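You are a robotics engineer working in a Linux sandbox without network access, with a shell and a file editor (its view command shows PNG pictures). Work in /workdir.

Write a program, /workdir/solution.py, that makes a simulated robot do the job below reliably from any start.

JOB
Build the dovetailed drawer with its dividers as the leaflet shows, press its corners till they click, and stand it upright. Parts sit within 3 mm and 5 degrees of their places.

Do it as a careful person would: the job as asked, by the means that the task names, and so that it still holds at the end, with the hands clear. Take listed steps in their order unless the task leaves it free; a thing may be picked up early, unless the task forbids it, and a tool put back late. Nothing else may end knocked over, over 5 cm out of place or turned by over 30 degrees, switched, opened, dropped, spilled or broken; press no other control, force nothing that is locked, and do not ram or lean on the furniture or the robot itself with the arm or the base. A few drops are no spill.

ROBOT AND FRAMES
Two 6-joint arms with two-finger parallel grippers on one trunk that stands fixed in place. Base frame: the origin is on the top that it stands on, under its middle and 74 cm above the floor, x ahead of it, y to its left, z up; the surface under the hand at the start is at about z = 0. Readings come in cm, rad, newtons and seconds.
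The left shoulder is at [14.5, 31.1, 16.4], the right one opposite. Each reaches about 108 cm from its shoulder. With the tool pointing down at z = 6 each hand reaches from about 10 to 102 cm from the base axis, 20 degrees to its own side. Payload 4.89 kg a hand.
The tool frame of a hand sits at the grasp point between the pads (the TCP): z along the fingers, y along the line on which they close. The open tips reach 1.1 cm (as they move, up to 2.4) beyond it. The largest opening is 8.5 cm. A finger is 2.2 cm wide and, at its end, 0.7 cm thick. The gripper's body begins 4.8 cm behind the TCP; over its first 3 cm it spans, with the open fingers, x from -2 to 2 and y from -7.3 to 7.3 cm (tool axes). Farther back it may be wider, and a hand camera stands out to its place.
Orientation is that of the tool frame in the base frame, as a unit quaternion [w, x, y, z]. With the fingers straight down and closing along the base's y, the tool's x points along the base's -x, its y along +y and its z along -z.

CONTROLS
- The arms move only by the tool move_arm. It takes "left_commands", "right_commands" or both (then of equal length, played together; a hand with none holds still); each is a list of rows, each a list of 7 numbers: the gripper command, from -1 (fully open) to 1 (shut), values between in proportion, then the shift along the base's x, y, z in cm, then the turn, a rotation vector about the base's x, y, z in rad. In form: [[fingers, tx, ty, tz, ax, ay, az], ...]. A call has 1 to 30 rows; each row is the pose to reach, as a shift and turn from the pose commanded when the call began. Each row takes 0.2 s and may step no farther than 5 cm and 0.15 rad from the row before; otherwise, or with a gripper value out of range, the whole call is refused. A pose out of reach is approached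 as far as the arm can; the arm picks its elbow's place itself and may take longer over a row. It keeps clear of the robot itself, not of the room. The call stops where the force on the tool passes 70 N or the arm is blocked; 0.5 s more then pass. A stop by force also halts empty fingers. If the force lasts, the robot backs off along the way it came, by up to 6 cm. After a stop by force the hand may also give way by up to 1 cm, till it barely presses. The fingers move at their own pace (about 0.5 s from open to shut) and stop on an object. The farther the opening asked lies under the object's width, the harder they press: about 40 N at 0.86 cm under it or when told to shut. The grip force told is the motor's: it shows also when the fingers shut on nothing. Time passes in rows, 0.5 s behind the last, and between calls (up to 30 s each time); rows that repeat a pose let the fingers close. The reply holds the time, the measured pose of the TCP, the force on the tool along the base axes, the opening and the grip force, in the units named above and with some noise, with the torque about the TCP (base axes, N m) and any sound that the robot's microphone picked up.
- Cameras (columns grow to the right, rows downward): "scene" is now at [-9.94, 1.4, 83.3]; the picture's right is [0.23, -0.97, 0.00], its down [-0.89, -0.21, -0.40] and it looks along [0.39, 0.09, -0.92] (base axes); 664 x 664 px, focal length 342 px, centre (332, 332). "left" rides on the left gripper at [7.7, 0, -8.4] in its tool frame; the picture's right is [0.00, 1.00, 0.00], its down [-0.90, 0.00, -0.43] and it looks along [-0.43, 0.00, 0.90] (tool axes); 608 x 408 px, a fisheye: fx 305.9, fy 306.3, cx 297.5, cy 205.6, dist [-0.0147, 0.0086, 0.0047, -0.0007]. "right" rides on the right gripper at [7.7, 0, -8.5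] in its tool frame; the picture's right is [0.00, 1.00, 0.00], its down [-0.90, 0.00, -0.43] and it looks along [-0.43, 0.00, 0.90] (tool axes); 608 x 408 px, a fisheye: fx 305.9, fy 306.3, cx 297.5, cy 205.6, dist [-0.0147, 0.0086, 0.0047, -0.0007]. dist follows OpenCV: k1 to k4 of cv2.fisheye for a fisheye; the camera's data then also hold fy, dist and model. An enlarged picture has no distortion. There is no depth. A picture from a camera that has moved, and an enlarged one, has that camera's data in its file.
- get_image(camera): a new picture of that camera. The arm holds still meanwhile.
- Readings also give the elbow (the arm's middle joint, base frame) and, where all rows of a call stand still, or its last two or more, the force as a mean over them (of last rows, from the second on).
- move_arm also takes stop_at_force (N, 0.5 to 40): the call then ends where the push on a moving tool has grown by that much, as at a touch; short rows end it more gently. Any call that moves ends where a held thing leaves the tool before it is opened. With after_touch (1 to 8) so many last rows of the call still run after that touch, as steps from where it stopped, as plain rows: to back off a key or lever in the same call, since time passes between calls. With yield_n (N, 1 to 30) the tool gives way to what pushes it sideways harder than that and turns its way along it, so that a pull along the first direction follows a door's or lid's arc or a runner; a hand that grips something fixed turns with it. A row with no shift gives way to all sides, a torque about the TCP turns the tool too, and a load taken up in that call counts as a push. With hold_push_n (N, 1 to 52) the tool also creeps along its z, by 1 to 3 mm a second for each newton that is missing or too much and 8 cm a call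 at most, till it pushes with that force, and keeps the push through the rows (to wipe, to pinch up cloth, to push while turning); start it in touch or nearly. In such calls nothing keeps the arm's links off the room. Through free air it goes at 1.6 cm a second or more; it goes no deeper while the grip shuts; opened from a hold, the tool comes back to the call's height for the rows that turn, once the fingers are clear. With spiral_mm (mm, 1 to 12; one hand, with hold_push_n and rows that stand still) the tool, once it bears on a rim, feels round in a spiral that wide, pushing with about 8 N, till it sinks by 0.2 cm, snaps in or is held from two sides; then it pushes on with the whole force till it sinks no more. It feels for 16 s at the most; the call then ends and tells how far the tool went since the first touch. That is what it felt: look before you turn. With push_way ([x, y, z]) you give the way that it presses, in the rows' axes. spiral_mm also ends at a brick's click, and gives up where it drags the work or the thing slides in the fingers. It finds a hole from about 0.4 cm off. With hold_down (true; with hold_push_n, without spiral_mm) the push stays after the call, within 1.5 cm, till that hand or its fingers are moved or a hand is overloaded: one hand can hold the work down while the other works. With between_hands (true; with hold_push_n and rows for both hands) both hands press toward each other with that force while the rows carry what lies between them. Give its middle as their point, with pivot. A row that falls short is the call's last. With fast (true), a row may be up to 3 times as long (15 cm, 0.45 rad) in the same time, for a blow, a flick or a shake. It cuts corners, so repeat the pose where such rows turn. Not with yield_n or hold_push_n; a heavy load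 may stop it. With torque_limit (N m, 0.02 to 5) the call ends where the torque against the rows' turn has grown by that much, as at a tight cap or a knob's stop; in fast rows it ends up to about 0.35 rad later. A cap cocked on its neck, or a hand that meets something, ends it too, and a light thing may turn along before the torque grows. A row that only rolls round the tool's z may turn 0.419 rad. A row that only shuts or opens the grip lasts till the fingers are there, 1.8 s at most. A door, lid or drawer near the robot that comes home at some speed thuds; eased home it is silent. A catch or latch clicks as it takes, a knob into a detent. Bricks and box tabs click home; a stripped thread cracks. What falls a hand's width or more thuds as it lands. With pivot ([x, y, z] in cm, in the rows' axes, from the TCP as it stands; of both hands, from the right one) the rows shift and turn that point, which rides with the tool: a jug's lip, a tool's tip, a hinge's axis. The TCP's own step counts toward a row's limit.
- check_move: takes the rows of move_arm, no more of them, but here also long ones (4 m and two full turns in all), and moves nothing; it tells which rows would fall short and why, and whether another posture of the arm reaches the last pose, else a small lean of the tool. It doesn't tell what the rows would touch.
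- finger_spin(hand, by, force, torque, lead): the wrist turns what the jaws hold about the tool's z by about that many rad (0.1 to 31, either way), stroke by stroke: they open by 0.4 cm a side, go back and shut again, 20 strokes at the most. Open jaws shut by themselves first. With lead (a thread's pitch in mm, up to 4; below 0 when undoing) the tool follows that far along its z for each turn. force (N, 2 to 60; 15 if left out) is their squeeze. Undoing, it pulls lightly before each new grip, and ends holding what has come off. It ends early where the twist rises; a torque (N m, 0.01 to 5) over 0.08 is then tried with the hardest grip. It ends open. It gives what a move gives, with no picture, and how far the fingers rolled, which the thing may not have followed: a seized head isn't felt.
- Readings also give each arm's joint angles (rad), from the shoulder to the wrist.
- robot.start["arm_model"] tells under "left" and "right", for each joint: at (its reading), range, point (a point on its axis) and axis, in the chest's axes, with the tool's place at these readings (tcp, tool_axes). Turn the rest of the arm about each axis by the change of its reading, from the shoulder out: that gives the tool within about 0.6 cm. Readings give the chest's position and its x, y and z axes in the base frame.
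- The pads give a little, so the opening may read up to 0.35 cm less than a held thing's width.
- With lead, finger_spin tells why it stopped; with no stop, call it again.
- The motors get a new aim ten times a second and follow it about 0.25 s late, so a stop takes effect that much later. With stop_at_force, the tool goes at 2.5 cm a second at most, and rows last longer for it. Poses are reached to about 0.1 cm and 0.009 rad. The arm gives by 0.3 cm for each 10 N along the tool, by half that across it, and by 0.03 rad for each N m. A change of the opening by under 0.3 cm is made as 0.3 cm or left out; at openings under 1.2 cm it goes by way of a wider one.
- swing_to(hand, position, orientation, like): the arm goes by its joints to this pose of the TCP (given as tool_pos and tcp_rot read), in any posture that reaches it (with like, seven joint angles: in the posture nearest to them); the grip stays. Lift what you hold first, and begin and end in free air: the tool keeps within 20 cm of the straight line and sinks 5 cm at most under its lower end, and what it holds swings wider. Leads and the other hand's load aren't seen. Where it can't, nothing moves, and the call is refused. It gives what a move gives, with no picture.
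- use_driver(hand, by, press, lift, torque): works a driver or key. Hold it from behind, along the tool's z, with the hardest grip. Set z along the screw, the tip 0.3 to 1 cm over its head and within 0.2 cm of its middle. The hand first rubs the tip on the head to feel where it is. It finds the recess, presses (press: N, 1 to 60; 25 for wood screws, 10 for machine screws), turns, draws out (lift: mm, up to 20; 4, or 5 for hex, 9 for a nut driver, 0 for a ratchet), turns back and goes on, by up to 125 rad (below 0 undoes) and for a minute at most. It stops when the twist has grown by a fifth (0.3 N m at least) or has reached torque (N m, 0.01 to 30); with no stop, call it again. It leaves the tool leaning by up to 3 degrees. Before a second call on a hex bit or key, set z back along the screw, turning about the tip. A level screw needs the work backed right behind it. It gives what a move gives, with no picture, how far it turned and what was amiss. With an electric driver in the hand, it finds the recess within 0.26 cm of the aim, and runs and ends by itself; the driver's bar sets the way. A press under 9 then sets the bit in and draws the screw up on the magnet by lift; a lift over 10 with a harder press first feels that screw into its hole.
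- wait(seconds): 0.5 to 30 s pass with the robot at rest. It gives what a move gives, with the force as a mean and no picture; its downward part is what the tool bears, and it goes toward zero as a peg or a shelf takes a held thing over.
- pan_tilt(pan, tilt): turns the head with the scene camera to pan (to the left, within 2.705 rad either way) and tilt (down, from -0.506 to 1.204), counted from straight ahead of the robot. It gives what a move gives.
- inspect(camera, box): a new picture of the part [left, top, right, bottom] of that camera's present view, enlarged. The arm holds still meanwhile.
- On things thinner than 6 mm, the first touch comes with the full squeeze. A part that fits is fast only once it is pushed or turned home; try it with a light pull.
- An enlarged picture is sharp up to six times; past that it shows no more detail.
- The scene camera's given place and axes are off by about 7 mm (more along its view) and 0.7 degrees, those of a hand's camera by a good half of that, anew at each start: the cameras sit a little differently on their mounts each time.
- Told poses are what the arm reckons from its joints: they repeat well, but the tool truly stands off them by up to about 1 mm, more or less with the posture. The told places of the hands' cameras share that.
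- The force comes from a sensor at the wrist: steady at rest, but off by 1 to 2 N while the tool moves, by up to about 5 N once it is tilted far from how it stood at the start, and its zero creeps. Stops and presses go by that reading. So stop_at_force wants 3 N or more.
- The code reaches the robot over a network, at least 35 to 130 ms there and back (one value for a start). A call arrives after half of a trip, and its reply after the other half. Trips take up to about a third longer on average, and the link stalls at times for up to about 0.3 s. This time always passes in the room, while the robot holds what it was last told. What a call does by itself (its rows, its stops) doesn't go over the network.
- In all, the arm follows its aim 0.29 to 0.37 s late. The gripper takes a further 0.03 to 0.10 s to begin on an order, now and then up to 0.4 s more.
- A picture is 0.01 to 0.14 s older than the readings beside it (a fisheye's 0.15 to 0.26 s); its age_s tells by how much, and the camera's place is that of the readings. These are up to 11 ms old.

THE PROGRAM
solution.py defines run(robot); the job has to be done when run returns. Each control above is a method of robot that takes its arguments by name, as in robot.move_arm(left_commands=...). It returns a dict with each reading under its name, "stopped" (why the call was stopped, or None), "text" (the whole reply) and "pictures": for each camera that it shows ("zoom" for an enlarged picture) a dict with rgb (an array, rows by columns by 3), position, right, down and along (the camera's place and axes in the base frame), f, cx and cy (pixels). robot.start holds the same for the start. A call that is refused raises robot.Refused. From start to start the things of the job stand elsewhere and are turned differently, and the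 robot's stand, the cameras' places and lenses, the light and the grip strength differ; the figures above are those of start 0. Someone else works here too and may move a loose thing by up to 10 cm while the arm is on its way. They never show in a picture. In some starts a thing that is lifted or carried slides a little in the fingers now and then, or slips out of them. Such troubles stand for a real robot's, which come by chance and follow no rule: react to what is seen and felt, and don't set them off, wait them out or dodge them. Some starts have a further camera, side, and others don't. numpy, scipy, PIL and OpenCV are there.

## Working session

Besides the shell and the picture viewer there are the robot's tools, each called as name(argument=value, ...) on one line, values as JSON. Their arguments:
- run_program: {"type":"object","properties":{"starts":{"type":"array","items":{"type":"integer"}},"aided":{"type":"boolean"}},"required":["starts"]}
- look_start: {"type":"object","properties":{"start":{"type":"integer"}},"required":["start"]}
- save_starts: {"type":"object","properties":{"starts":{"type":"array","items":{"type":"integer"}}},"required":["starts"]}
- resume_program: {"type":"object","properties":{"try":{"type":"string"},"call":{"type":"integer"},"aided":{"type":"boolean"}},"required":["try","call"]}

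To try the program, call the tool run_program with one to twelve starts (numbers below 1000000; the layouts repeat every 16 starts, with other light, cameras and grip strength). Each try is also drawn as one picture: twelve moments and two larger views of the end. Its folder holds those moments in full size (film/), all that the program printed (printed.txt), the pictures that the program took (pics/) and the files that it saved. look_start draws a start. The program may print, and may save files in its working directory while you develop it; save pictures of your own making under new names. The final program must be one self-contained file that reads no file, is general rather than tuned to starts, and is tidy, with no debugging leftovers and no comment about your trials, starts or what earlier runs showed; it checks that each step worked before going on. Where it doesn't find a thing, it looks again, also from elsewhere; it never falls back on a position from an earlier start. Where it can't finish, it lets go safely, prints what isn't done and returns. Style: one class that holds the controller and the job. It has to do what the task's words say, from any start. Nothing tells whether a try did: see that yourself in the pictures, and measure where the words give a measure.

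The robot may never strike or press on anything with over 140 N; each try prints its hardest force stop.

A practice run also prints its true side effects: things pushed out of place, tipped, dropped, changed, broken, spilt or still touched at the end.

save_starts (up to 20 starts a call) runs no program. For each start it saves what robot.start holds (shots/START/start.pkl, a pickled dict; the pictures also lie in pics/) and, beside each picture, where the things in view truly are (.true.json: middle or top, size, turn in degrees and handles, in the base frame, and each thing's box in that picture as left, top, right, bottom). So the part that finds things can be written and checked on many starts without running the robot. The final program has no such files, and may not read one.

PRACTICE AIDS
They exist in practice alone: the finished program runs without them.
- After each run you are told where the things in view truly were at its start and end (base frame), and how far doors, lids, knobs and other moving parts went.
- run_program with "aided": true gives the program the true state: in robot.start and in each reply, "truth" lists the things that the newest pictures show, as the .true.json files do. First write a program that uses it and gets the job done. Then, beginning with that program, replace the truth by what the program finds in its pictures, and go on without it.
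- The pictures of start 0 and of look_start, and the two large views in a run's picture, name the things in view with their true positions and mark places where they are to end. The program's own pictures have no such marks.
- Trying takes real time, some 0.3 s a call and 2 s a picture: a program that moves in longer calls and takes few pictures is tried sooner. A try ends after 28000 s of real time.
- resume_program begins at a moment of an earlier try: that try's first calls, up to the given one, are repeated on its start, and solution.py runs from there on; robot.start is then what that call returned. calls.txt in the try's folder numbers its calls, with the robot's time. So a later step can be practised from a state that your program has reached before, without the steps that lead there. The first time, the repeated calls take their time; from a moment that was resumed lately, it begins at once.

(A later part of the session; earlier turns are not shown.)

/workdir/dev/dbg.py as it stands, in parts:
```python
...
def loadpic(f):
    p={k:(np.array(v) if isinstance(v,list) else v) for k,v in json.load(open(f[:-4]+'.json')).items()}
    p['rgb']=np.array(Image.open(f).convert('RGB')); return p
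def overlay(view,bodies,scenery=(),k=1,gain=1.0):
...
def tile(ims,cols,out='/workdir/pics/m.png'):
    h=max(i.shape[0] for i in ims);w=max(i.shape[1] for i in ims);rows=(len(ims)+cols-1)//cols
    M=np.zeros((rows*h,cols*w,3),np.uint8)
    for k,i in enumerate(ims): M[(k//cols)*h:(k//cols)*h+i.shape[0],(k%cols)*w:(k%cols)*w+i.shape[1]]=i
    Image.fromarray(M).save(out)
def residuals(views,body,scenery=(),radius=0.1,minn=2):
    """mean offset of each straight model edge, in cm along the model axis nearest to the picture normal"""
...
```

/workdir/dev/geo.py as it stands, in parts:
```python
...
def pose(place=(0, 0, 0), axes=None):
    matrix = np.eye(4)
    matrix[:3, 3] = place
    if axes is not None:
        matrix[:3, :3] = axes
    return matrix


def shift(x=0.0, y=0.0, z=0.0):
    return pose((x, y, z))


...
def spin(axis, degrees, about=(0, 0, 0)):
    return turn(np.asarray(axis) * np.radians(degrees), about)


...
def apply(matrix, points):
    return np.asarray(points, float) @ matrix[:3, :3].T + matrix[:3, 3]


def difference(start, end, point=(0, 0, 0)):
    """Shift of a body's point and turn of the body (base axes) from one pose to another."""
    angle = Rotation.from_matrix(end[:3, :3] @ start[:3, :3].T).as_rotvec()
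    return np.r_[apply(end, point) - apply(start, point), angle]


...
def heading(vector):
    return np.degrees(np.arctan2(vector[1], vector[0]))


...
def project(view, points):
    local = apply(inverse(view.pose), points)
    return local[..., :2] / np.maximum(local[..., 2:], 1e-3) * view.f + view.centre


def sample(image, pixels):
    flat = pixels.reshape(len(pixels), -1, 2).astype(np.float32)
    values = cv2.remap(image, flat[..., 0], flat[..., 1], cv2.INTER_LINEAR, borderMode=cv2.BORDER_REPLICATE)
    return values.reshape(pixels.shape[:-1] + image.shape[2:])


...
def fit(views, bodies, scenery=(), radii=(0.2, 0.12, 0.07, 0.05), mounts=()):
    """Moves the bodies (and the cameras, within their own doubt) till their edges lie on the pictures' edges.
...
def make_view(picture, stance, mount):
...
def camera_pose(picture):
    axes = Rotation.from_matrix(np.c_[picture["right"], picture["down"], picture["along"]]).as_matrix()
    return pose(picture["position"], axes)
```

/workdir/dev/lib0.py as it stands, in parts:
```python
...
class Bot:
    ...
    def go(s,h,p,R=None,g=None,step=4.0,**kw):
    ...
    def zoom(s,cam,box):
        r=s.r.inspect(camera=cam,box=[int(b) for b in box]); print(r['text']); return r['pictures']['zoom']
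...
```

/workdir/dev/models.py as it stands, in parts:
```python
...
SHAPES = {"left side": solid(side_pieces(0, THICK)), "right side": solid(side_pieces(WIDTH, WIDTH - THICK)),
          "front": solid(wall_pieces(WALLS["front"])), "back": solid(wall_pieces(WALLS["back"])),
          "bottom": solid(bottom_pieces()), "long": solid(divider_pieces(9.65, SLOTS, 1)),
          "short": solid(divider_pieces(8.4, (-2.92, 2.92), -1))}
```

View /workdir/pics/m.png

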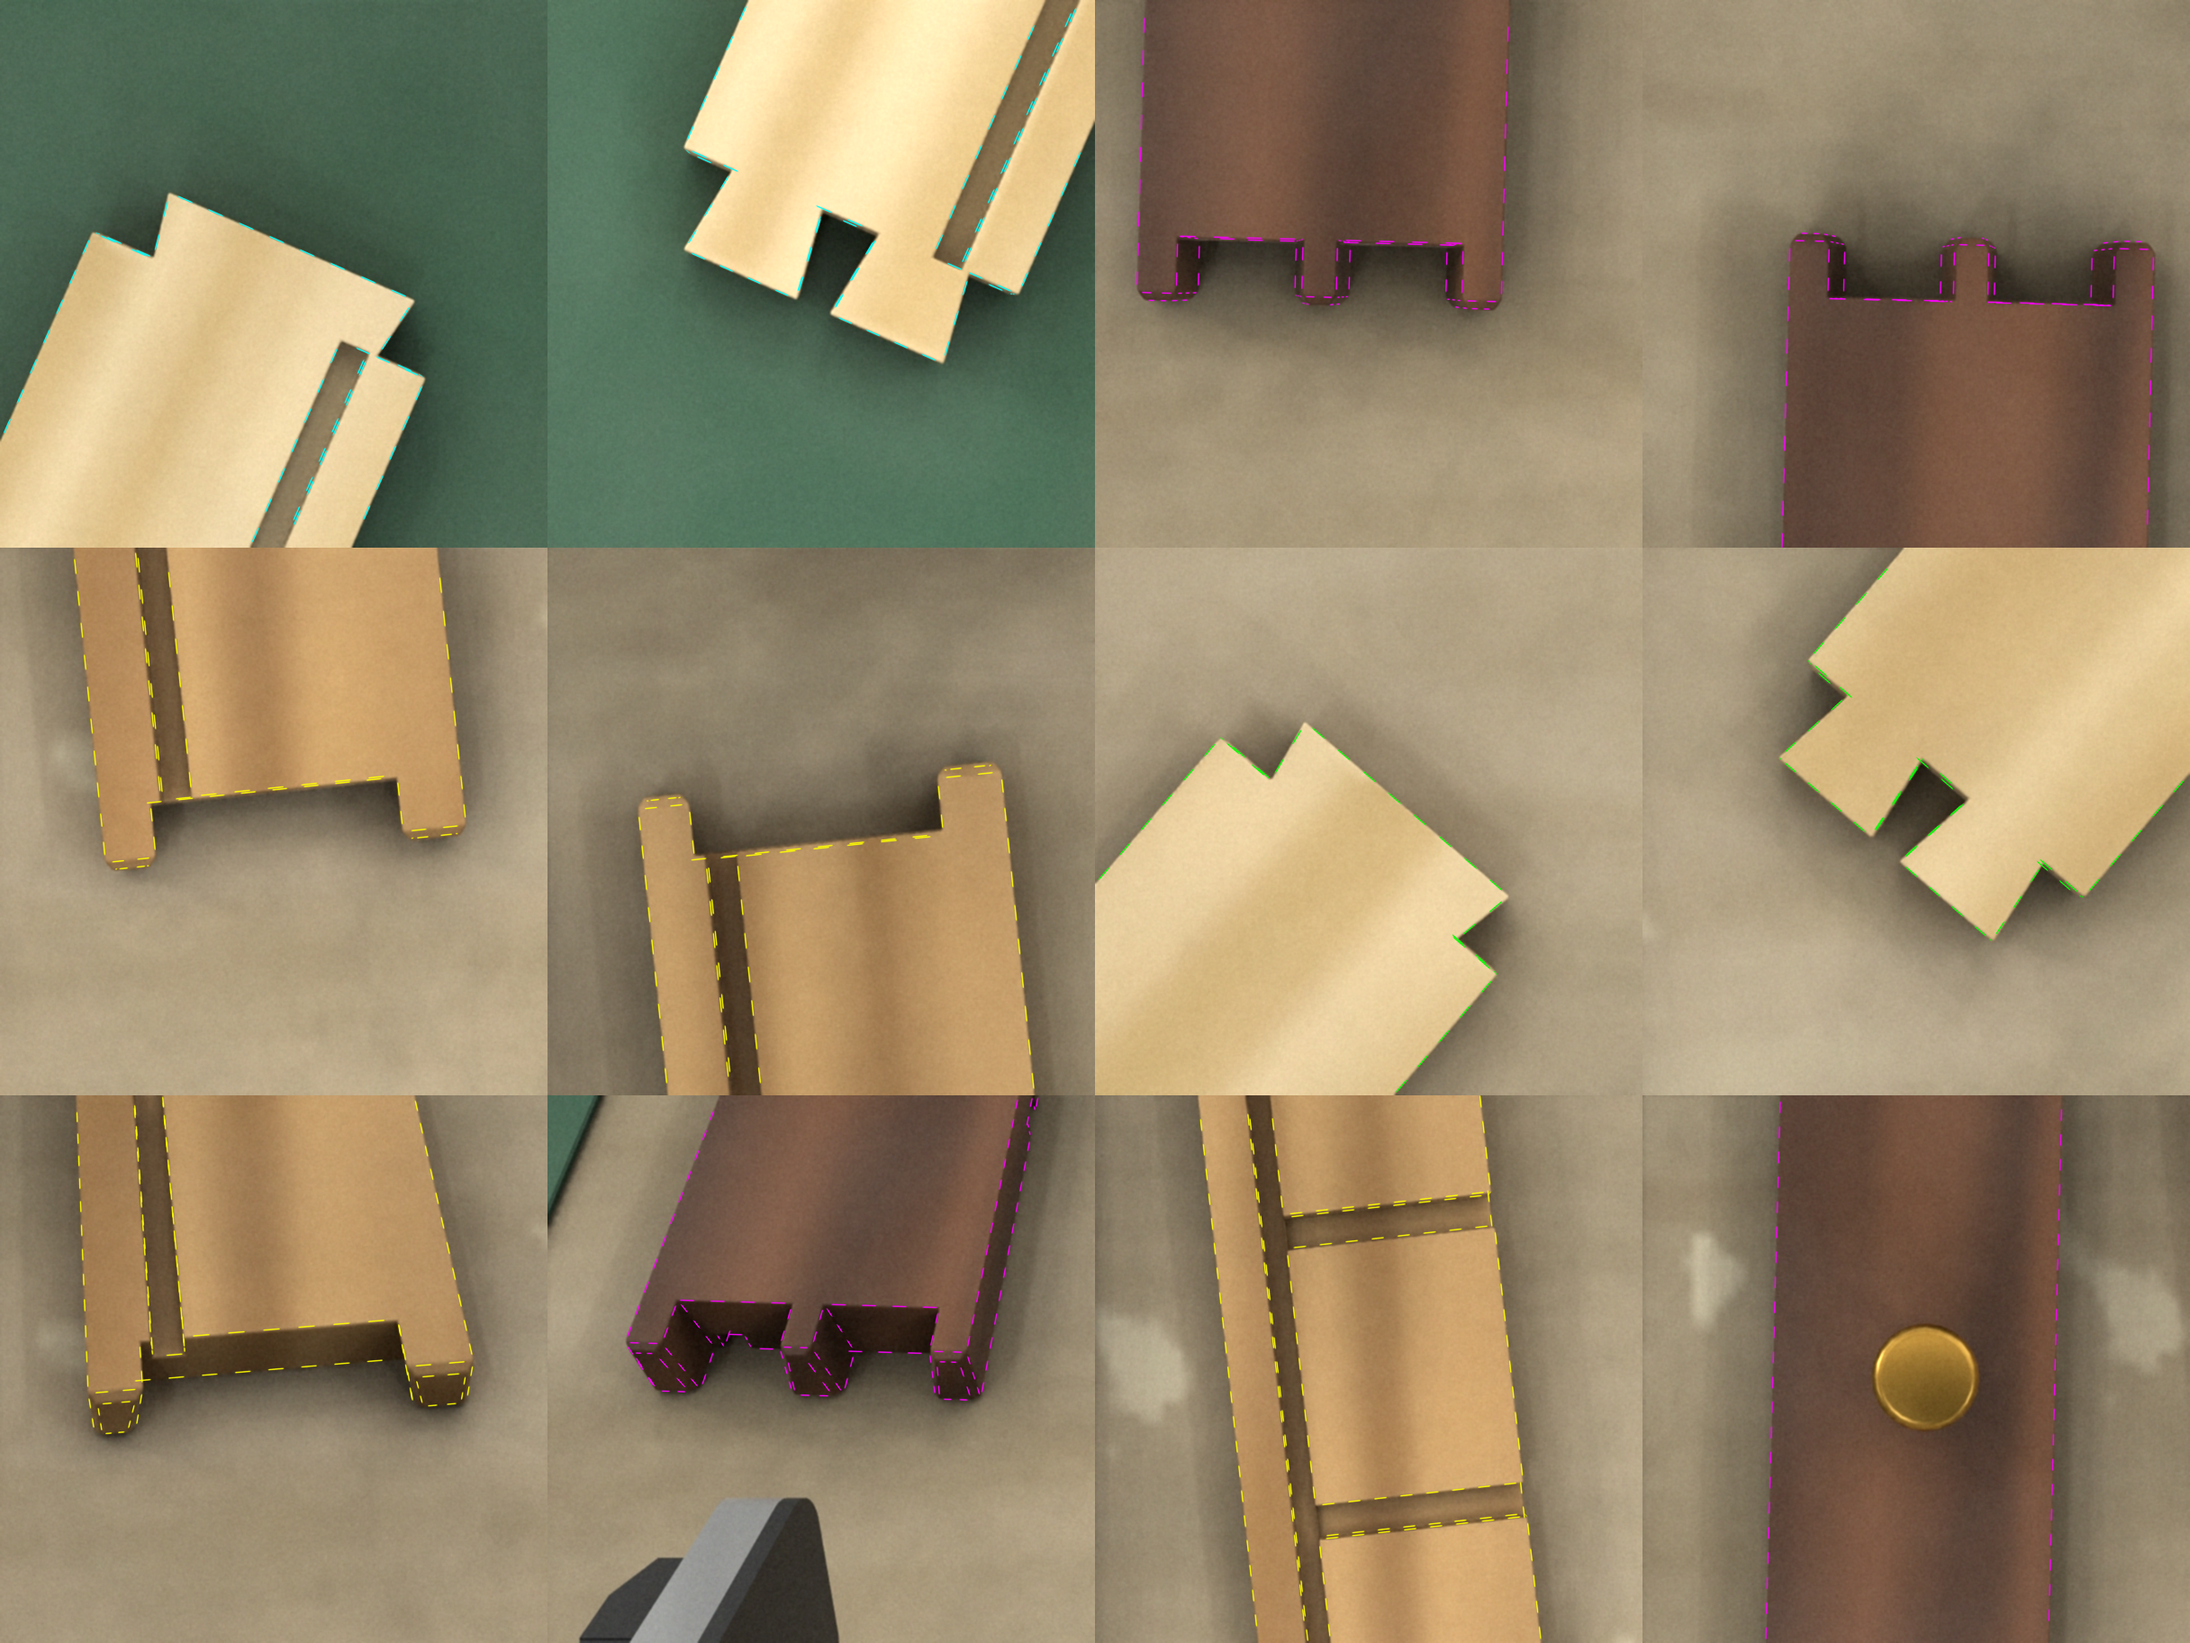

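```bash
cd /workdir/dev; cat > t2.py <<'EOF'
import glob,time
from models import *
from dbg import *
E=np.eye(6)
mount=Record(pose=np.eye(4),doubt=[.4,.4,.8]+[.007]*3)
def V(f):
    p=loadpic(f); return make_view(p,Record(pose=camera_pose(p),doubt=[.02]*3+[.0005]*3),mount)
f6=sorted(glob.glob('/workdir/runs/006_start0/pics/*zoom.png'))
vs=[V(f) for f in f6[5:]]
def lay(name,c,yaw,R,z):
    s=SHAPES[name]; T=spin(Z,yaw)@R; T[:3,3]=0
    m=apply(T,s.middle); T[:3,3]=np.array([c[0],c[1],z])-m
    return Record(shape=s,pose=T,name=name)
flat=np.eye(4)
bodies=[lay('long',[21.2,-14.1],13,flat,2.9),lay('long',[22,-17.8],13,flat,2.9),lay('short',[22.8,-21.5],13,flat,2.9),lay('short',[23.7,-25.2],13,flat,2.9),lay('bottom',[45.2,-27.3],101,spin(X,1.2),9.85)]
for b in bodies: b.doubt=[.1,.1,.01,.03,.001,.02]
best=None
import copy
P0=[b.pose.copy() for b in bodies]
for dz in (-.6,-.3,0,.3,.6):
  for dx in (-.25,0,.25):
   for dy in (-.25,0,.25):
    mount.pose=shift(dx,dy,dz)
    for b,p in zip(bodies,P0): b.pose=p.copy()
    fit(vs[3:],bodies[:4],mounts=[mount],radii=(.3,.2,.12,.07))
    s=np.mean([b.share for b in bodies[:4]])
    if best is None or s>best[0]: best=(s,mount.pose.copy(),[b.pose.copy() for b in bodies]);print(dz,dx,dy,s)
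mount.pose=best[1]
for b,p in zip(bodies,best[2]): b.pose=p
fit(vs,bodies,mounts=[mount],radii=(.3,.2,.2,.12,.07,.05))
print(difference(np.eye(4),mount.pose))
for b in bodies:
    print(b.name,apply(b.pose,b.shape.middle),heading(b.pose[:3,0]),b.pose[:3,2],b.share,b.seen)
    if b in (bodies[0],bodies[3],bodies[4]): residuals(vs,b,bodies,radius=.15,minn=3)
tile([overlay(v,bodies,gain=1.6) for v in vs],3)
EOF
python3 t2.py
cat > t3.py <<'EOF'
from dbg import *
for s in range(16):
    p=loadpic(f'/workdir/shots/{s}/pics/000_scene.png')
    v=Record(pose=camera_pose(p),f=p['f'],centre=np.array([p['cx'],p['cy']])-.5)
    xs,ys=np.meshgrid(np.arange(0,70,.25),np.arange(-50,60,.25),indexing='ij')
    im=sample(p['rgb'].astype(np.float32),project(v,np.dstack([xs,ys,0*xs])))
    m=((im[...,1]>1.2*im[...,0])&(im[...,1]>1.03*im[...,2])).astype(np.uint8)
    m=cv2.morphologyEx(m,cv2.MORPH_OPEN,np.ones((5,5)))
    (cy,cx),(w,h),a=cv2.minAreaRect(cv2.findNonZero(m))
    print(s,round(cx/4,1),round(cy/4-50,1),round(w/4,1),round(h/4,1),round(a,1))
EOF
python3 t3.py
```

```text
-0.6 -0.25 -0.25 0.368263787483346
-0.6 -0.25 0 0.6933462289402215
-0.3 -0.25 0 0.744942761905651
0.3 -0.25 0.25 0.7542770301860037
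0.6 -0.25 0.25 0.7586521067670728
[-0.48022185 -0.01737748 -0.14983283 -0.00416428  0.00049917 -0.00060277]
long [ 21.1181828  -14.08985438   2.90517487] 13.053949760676453 [ 5.65066493e-04 -4.81519498e-03  9.99988247e-01] 0.7127758870849262 270
('x', (0.0, -0.3, 0.1), 'y', 0.0) 19 model -0.300 off -0.002 sd 0.036
('x', (0.0, -0.3, 1.9), 'z', 1.0) 4 model 1.900 off 0.009 sd 0.015
('x', (0.0, -0.3, 3.7), 'y', 0.0) 23 model -0.300 off 0.011 sd 0.007
('x', (0.0, -0.2, 3.8), 'y', 0.0) 23 model -0.200 off 0.003 sd 0.019
('x', (0.0, -0.2, 3.8), 'z', 1.0) 18 model 3.800 off 0.002 sd 0.003
('x', (0.0, 0.2, 3.8), 'y', 0.0) 23 model 0.200 off 0.087 sd 0.048
('x', (0.0, 0.2, 3.8), 'z', 1.0) 15 model 3.800 off 0.025 sd 0.004
('x', (0.0, 0.3, 0.1), 'y', 1.0) 8 model 0.300 off -0.066 sd 0.041
('x', (0.0, 0.3, 1.9), 'z', 1.0) 4 model 1.900 off -0.013 sd 0.035
('x', (0.0, 0.3, 3.7), 'y', 0.0) 23 model 0.300 off -0.000 sd 0.002
('x', (0.0, 0.3, 3.7), 'z', 1.0) 18 model 3.700 off -0.006 sd 0.004
('y', (9.65, 0.0, 3.8), 'x', 0.0) 4 model 9.650 off -0.006 sd 0.022
('z', (2.86, -0.3, 0.0), 'x', 0.0) 3 model 2.860 off 0.045 sd 0.004
('z', (2.86, 0.3, 0.0), 'x', 0.0) 3 model 2.860 off 0.016 sd 0.022
('z', (3.54, 0.3, 0.0), 'x', 0.0) 4 model 3.540 off 0.007 sd 0.004
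('z', (9.65, -0.3, 0.0), 'x', 0.0) 9 model 9.650 off 0.002 sd 0.004
('z', (9.65, 0.3, 0.0), 'x', 0.0) 7 model 9.650 off -0.017 sd 0.003
long [ 21.9810354  -17.8471492    2.89742582] 13.032013170581692 [-0.00194311  0.00928549  0.999955  ] 0.7849801413221507 315
0 30.5 11.7 30.0 28.0 0.0
1 32.5 -0.2 30.8 28.8 1.0
2 32.0 10.5 30.5 28.3 1.1
3 30.6 0.8 28.8 30.5 90.0
4 31.4 9.4 27.7 29.7 90.0
5 26.0 -4.2 30.5 28.5 0.0
6 32.2 0.1 30.7 29.0 0.0
7 32.1 0.2 27.8 30.0 90.0
8 26.9 -9.8 28.6 30.7 89.2
9 33.1 10.1 30.2 28.2 0.0
10 30.5 18.8 28.0 30.5 90.0
11 33.0 9.5 30.5 28.5 -0.0
12 33.6 -9.8 31.5 29.2 -0.0
13 31.8 0.0 30.2 28.1 1.0
14 30.0 19.6 29.7 27.5 0.0
15 32.0 0.4 28.0 30.2 90.0Traceback (most recent call last):
  File "/workdir/dev/t2.py", line 34, in <module>
    if b in (bodies[0],bodies[3],bodies[4]): residuals(vs,b,bodies,radius=.15,minn=3)
       ^^^^^^^^^^^^^^^^^^^^^^^^^^^^^^^^^^^^
ValueError: The truth value of an array with more than one element is ambiguous. Use a.any() or a.all()
```

View /workdir/pics/m.png

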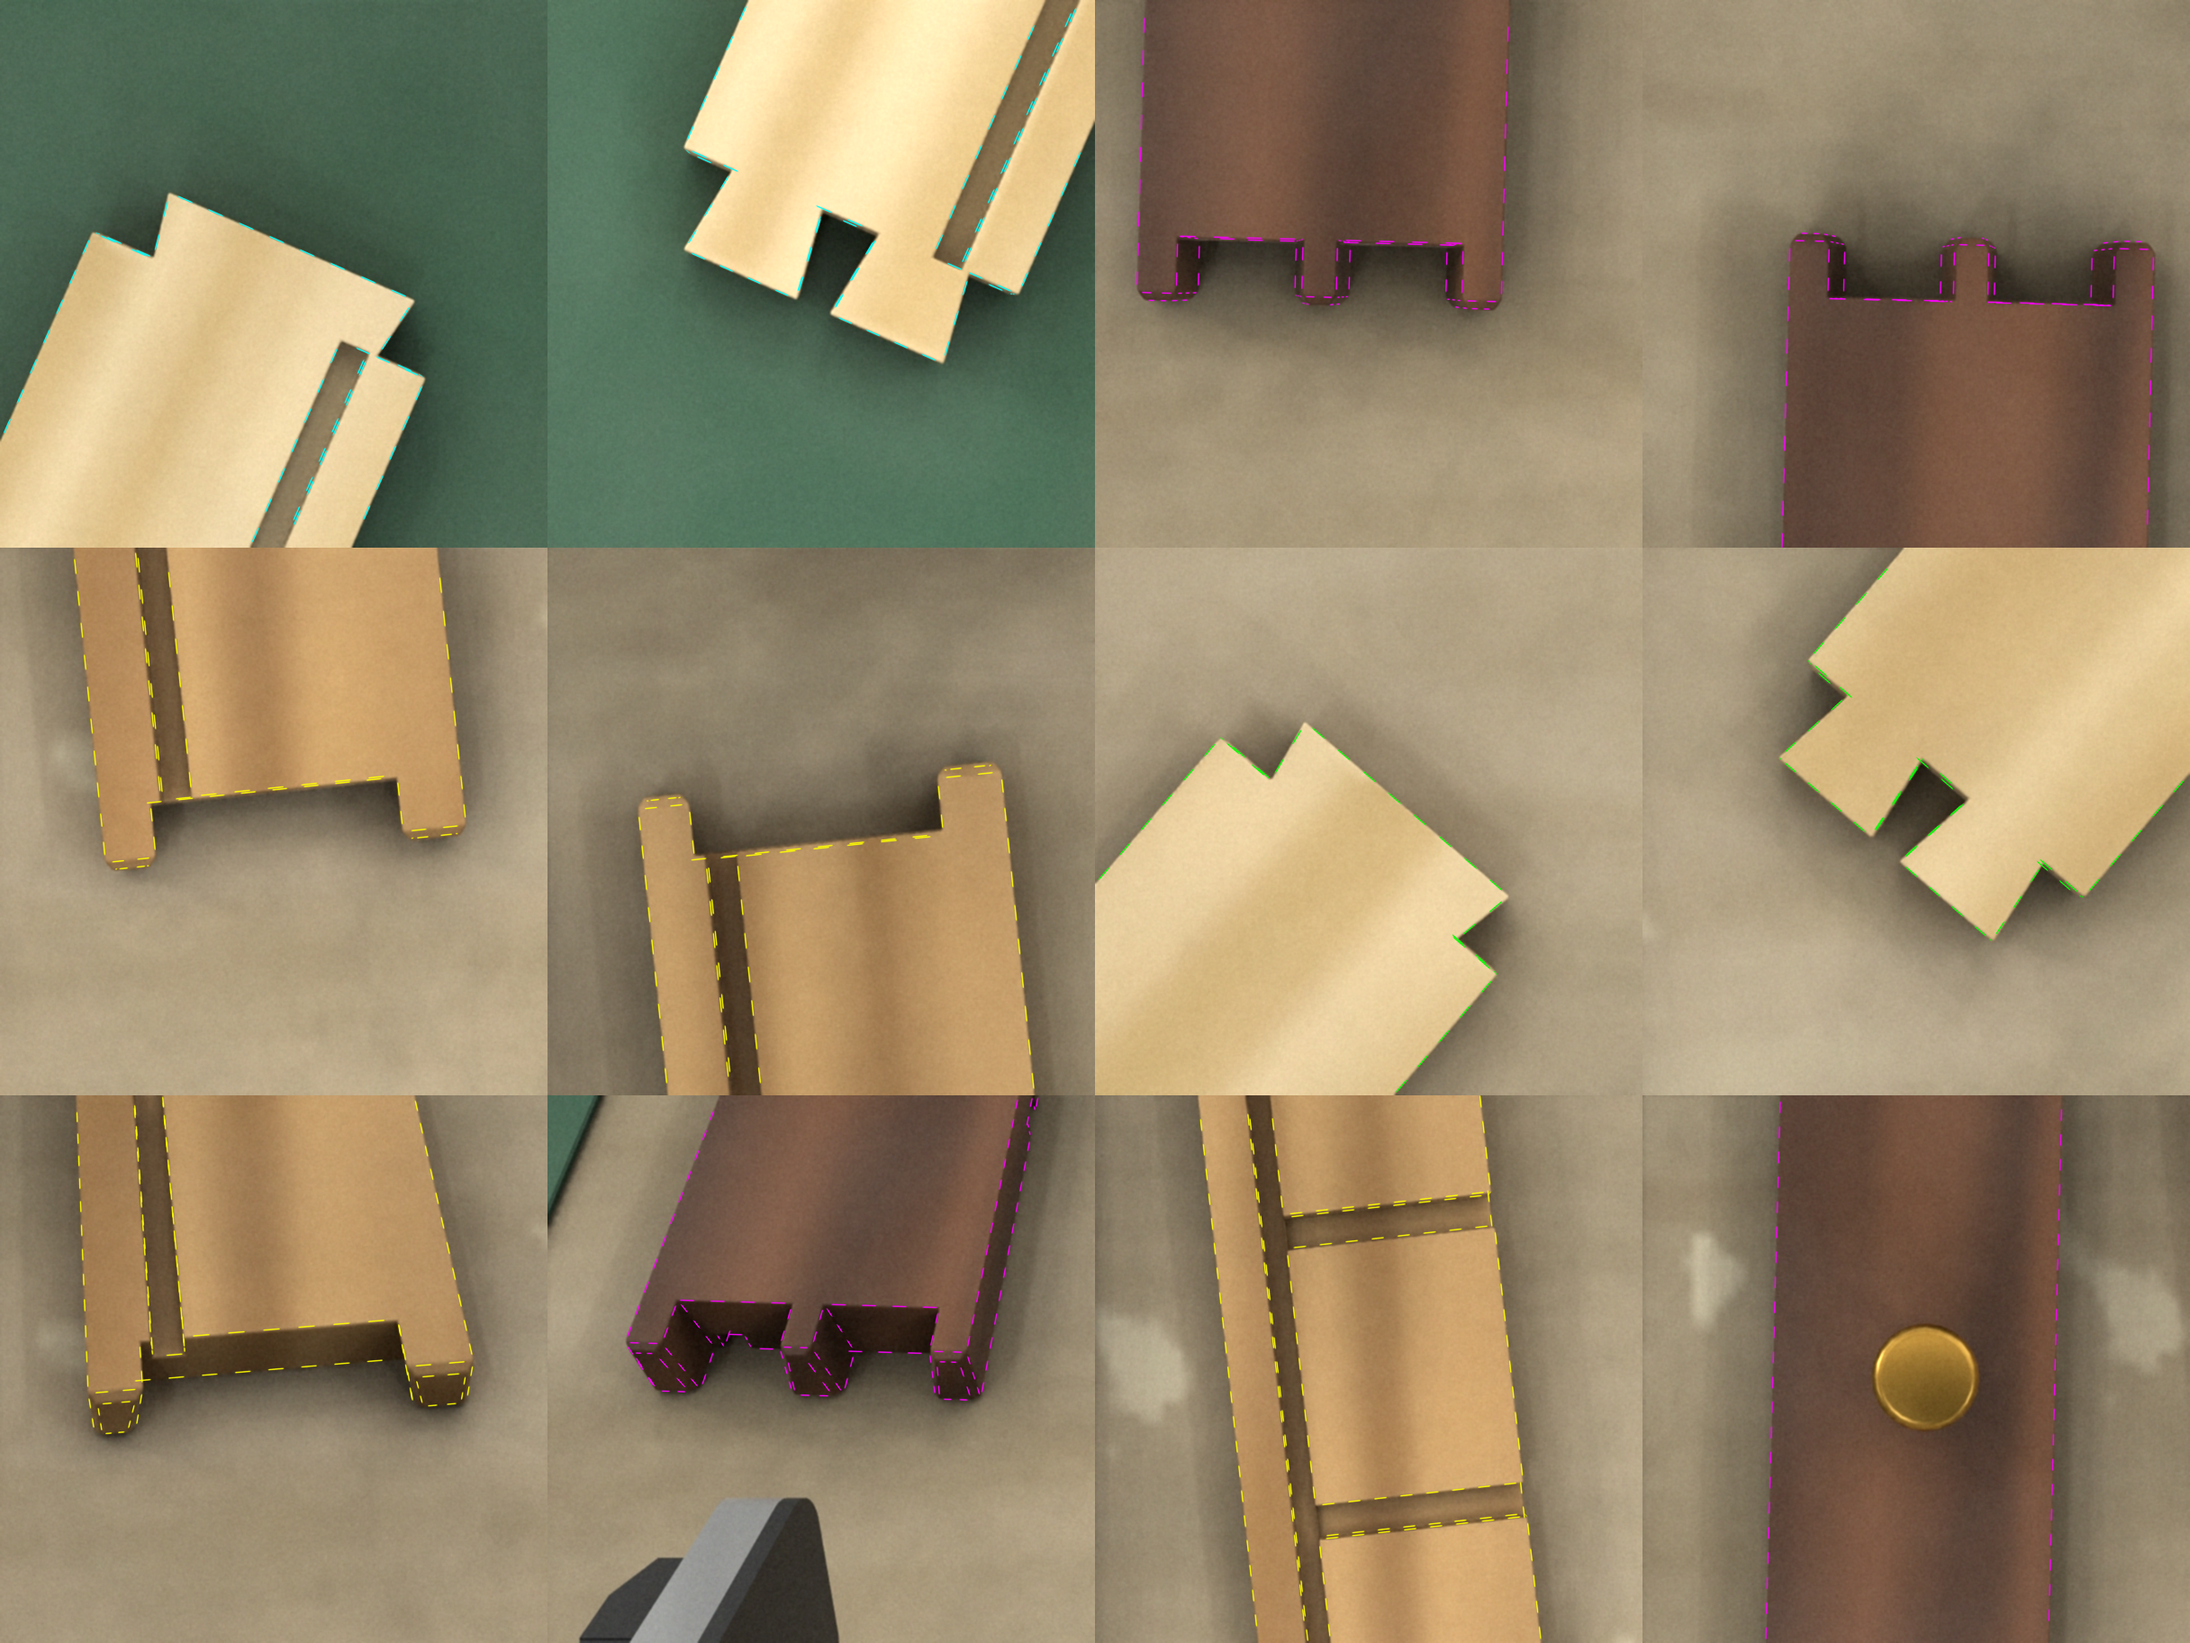

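```bash
cd /workdir/dev; sed -i 's/if b in (bodies\[0\],bodies\[3\],bodies\[4\])/if b is bodies[3] or b is bodies[4]/; s/^tile(.*/tile([overlay(v,bodies,gain=1.6)[120:440,120:540] for v in vs[:2]]+[overlay(v,bodies,gain=2.2)[100:420,100:520] for v in vs[4:]]+[overlay(vs[2],bodies,gain=1.6)[150:470,90:510]],3)/' t2.py; python3 t2.py | tail -42
```

```text
-0.6 -0.25 -0.25 0.368263787483346
-0.6 -0.25 0 0.6933462289402215
-0.3 -0.25 0 0.744942761905651
0.3 -0.25 0.25 0.7542770301860037
0.6 -0.25 0.25 0.7586521067670728
[-0.48022185 -0.01737748 -0.14983283 -0.00416428  0.00049917 -0.00060277]
long [ 21.1181828  -14.08985438   2.90517487] 13.053949760676453 [ 5.65066493e-04 -4.81519498e-03  9.99988247e-01] 0.7127758870849262 270
long [ 21.9810354  -17.8471492    2.89742582] 13.032013170581692 [-0.00194311  0.00928549  0.999955  ] 0.7849801413221507 315
short [ 22.86978738 -21.52496664   2.8911017 ] 13.092208762278064 [ 0.00467866 -0.02073045  0.99977415] 0.7572349550338179 151
short [ 23.71524763 -25.28340599   2.90053106] 13.075806898579687 [ 0.00350493 -0.01558815  0.99987235] 0.6283310061937334 108
('x', (0.0, -0.3, 0.1), 'y', 1.0) 12 model -0.300 off -0.000 sd 0.004
('x', (0.0, -0.3, 3.7), 'z', 1.0) 17 model 3.700 off -0.004 sd 0.002
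('x', (0.0, 0.2, 3.8), 'z', 1.0) 17 model 3.800 off 0.002 sd 0.002
('y', (8.4, 0.0, 3.8), 'x', 0.0) 4 model 8.400 off -0.056 sd 0.045
('z', (3.26, -0.3, 0.0), 'x', 0.0) 3 model 3.260 off -0.051 sd 0.002
('z', (8.4, -0.3, 0.0), 'x', 0.0) 7 model 8.400 off 0.022 sd 0.002
('z', (8.4, -0.3, 0.0), 'y', 1.0) 7 model -0.300 off 0.015 sd 0.024
bottom [ 45.27506397 -27.33485988   9.85273768] 101.05836913488406 [0.02193047 0.00430622 0.99975022] 0.4481060043059794 168
('x', (0.0, 1.09, 18.3), 'z', 1.0) 14 model 18.300 off -0.000 sd 0.093
('x', (0.0, 1.29, 0.6), 'y', 1.0) 20 model 1.290 off -0.006 sd 0.018
('x', (0.0, 1.29, 18.3), 'z', 1.0) 14 model 18.300 off 0.185 sd 0.093
('z', (-9.65, 1.09, 0.0), 'x', 0.0) 9 model -9.650 off -0.000 sd 0.017
('z', (-9.65, 1.29, 0.0), 'x', 0.0) 28 model -9.650 off -0.003 sd 0.033
('z', (9.65, 1.29, 0.0), 'x', 0.0) 9 model 9.650 off 0.007 sd 0.003
('z', (9.65, 1.29, 0.0), 'x', 1.0) 8 model 9.650 off 0.011 sd 0.068
```

View /workdir/pics/m.png

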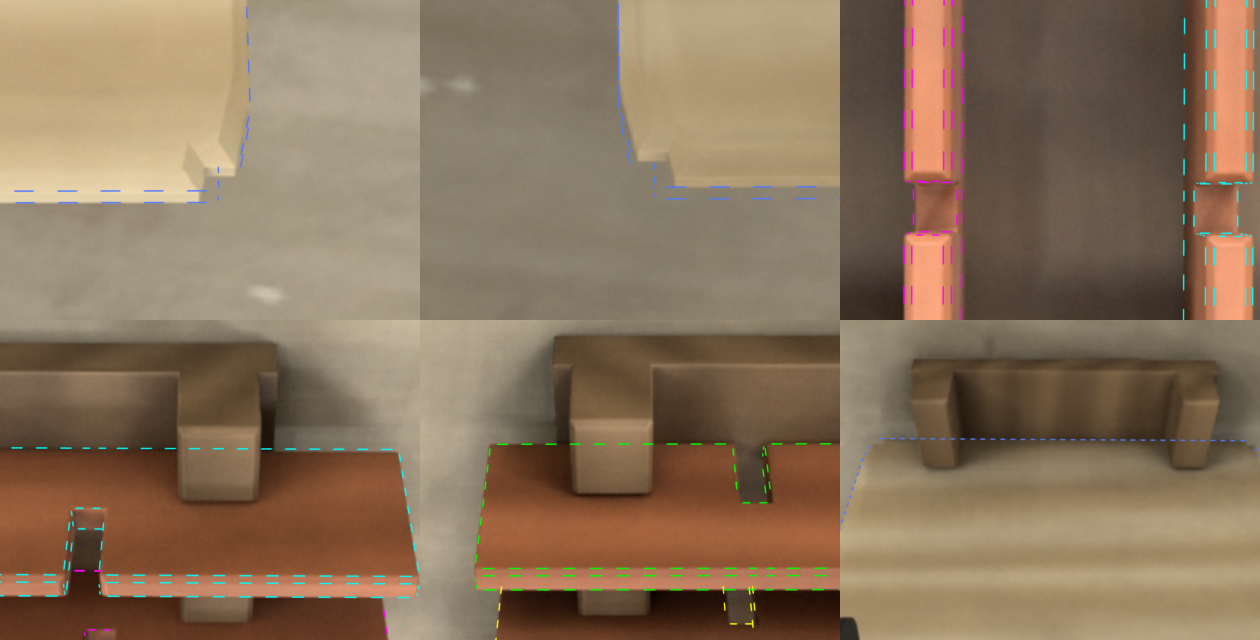

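```bash
cd /workdir/dev; cat > kin.py <<'EOF'
from geo import *
def make_chain(start, hand):
    model = start["arm_model"][hand]
    used = [0, 1, 3, 4, 5, 6]
    chest = pose(start["chest position"], np.array(start["chest axes"]).T)
    axes = np.array(model["axis"])[used] @ chest[:3, :3].T
    axes /= np.linalg.norm(axes, axis=1, keepdims=True)
    tool = chest @ pose(model["tcp"], Rotation.from_matrix(np.array(model["tool_axes"]).T).as_matrix())
    return Record(at=np.array(model["at"])[used], limits=np.array(model["range"])[used], axes=axes,
                  points=apply(chest, np.array(model["point"])[used]), tool=tool, used=used)
def forward(chain, joints):
    """The tool's pose, and a point on and the direction of each joint's axis."""
    motion, points, axes = np.eye(4), [], []
    for point, axis, angle in zip(chain.points, chain.axes, joints - chain.at):
        points.append(apply(motion, point))
        axes.append(motion[:3, :3] @ axis)
        step = cv2.Rodrigues(axis * angle)[0]
        motion = motion @ pose(point - step @ point, step)
    return motion @ chain.tool, np.array(points), np.array(axes)
def solve(chain, joints, goal):
    """The joint angles near the given ones that put the tool at the goal, or None."""
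    for _ in range(25):
        tool, points, axes = forward(chain, joints)
        error = np.r_[goal[:3, 3] - tool[:3, 3], 20 * cv2.Rodrigues(goal[:3, :3] @ tool[:3, :3].T)[0][:, 0]]
        if np.linalg.norm(error) < 0.05:
            return joints
        jacobian = np.c_[np.cross(axes, tool[:3, 3] - points), 20 * axes].T
        step = np.linalg.solve(jacobian.T @ jacobian + 0.05 * np.eye(6), jacobian.T @ error)
        joints = joints + step * min(1, 0.4 / abs(step).max())
    return None
DOWN = pose(axes=np.diag([-1.0, 1.0, -1.0]))
def tool_pose(place, yaw=0.0, lean=0.0):
    """Fingers down, then leaning by `lean` degrees towards the heading `yaw`; the camera is on the other side."""
    return pose(place) @ spin(Z, yaw) @ spin(Y, -lean) @ DOWN
EOF
cd ..; cat > solution.py <<'EOF'
import sys,os,pickle,itertools
sys.path.insert(0,'/workdir/dev')
from lib0 import Bot,DOWN as D3
from kin import *
def run(robot):
    b=Bot(robot)
    b.go('right',[35,-55,35]); b.go('left',[38,15,30],D3)
    data=[]
    def chk(h,T):
        p,R=b.pose(h); d=difference(pose(p,R),T)
        r=robot.check_move(**{h+'_commands':[[-1,*map(float,d)]]})
        data.append((h,T,r['text']))
        t=r['text']
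        return '.' if 'every row' in t else 'B' if 'body' in t else 'J' if 'joint' in t else '?'
    yaws=(-90,-70,-50,-35,-20,0,20)
    for lean in (45,60):
      for y in (-10,0,10,20):
        out=[]
        for x in (28,33,38):
            s=''
            for yaw in yaws:
                d=spin(Z,yaw)[:3,0]
                s+=chk('left',tool_pose(np.array([x,y,11.])-10*d,yaw,lean))
            out.append(s)
        print('place',lean,y,out)
    for lean in (0,-30,-45):
        print('pick',lean)
        for y in (10,20,30,36,42,50,60):
            print(y,''.join(chk('left',tool_pose([x,y,2.],0,lean)) for x in (12,16,20,24,28,32)))
    b.go('left',[35,55,35]); b.go('right',[35,-20,25],D3)
    for yaw in (0,170):
        print('right',yaw)
        for y in (-10,-20,-26,-32,-38,-44):
            print(y,''.join(chk('right',tool_pose([x,y,5.],yaw,0)) for x in (14,17,20,23,26,29)))
    pickle.dump(data,open('reach.pkl','wb'))
    print(set(t.split('(row 1:')[-1].split(';')[0] for _,_,t in data))
EOF
```

```text
(no output)
```

run_program(starts=[0])

```text
start 0: the program ran to its end; ended at 33 s after 370 calls; force stops 0; side effects: none; picture: runs/009_start0/film.png
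truly, at the start (base frame, cm): left drawer side middle [31.9, 9.3, 0.7], turned 156.0 degrees; drawer bottom middle [45.2, -27.3, 9.9], turned 101.0 degrees; long divider middle [21.2, -14.1, 2.9], turned 13.0 degrees; short divider middle [22.8, -21.5, 2.9], turned 13.0 degrees; long divider middle [22.0, -17.8, 2.9], turned 13.0 degrees; short divider middle [23.7, -25.2, 2.9], turned 13.0 degrees; drawer front middle [30.4, 31.5, 1.5], turned -86.0 degrees; drawer back middle [29.2, 40.9, 0.5], turned -84.0 degrees; right drawer side middle [25.7, 57.0, 0.5], turned 140.0 degrees; drawer leaflet middle [62.9, 20.1, 13.3], turned -76.0 degrees; bottom holder middle [45.0, -27.3, 1.7], turned 11.0 degrees; carpenter pencil middle [70.0, 52.0, 0.4], turned 75.0 degrees; board holder middle [22.4, -19.6, 1.4], turned -77.0 degrees
truly, at the end (base frame, cm): left drawer side middle [31.9, 9.3, 0.7], turned 156.0 degrees; drawer bottom middle [45.2, -27.3, 9.9], turned 101.0 degrees; long divider middle [21.2, -14.1, 2.9], turned 13.0 degrees; short divider middle [22.8, -21.5, 2.9], turned 13.0 degrees; long divider middle [22.0, -17.8, 2.9], turned 13.0 degrees; short divider middle [23.7, -25.2, 2.9], turned 13.0 degrees; drawer front middle [30.4, 31.5, 1.5], turned -86.0 degrees; drawer back middle [29.2, 40.9, 0.5], turned -84.0 degrees; right drawer side middle [25.7, 57.0, 0.5], turned 140.0 degrees; bottom holder middle [45.0, -27.3, 1.7], turned 11.0 degrees; board holder middle [22.4, -19.6, 1.4], turned -77.0 degrees
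right go [ 35 -55  35] err [-0.04  0.03 -0.02] [ 0.004 -0.002  0.   ] [-0.86, -0.492, 0.0, 1.927, 1.433, 1.567, -0.86] []
left go [38 15 30] err [ 0.06  0.03 -0.02] [0. 0. 0.] [0.374, -0.222, 0.0, 1.887, 1.665, 1.571, 0.374] []
place 45 -10 ['....BB.', '......?', '......?']
place 45 0 ['.BB..BB', '.BB....', '.......']
place 45 10 ['.BBBB.B', '.BBBB..', '.BBBB..']
place 45 20 ['BBBBBB.', '.BBBBB.', '..BBBB.']
place 60 -10 ['....BB.', '....BB.', '......?']
place 60 0 ['BBB..BB', '.BB..BB', '.BB....']
place 60 10 ['BBBBBBB', '.BBBB.B', '.BBBB.B']
place 60 20 ['BBBBBB.', '.BBBBB.', '.BBBBBB']
pick 0
10 ......
20 BB....
30 BBBBB.
36 BBBBB.
42 BBBBB.
50 BBBBB.
60 BBBB..
pick -30
10 ......
20 ......
30 BB....
36 BB....
42 BB....
50 BB....
60 B.....
pick -45
10 ......
20 ......
30 B.....
36 BB....
42 BB....
50 BB....
60 ......
left go [35 55 35] err [0.03 0.   0.07] [-0.004 -0.002  0.   ] [-0.86, -0.49, 0.0, 1.923, 1.431, 1.567, -0.86] []
right go [ 35 -20  25] err [-0.03 -0.06  0.02] [-0.002  0.     0.   ] [0.272, -0.354, 0.0, 2.107, 1.751, 1.573, 0.272] []
right 0
-10 ......
-20 ......
-26 BBB...
-32 BBBBB.
-38 BBBBB.
-44 BBBBB.
right 170
-10 ......
-20 ......
-26 BBB...
-32 BBBBJJ
-38 BBBBJJ
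-44 BBBBJJ
{' joint 6 at its end (1 is at the shoulder)', 'every row is in reach', " the arm would meet the robot's body", ' the arm would meet the other arm'}
```

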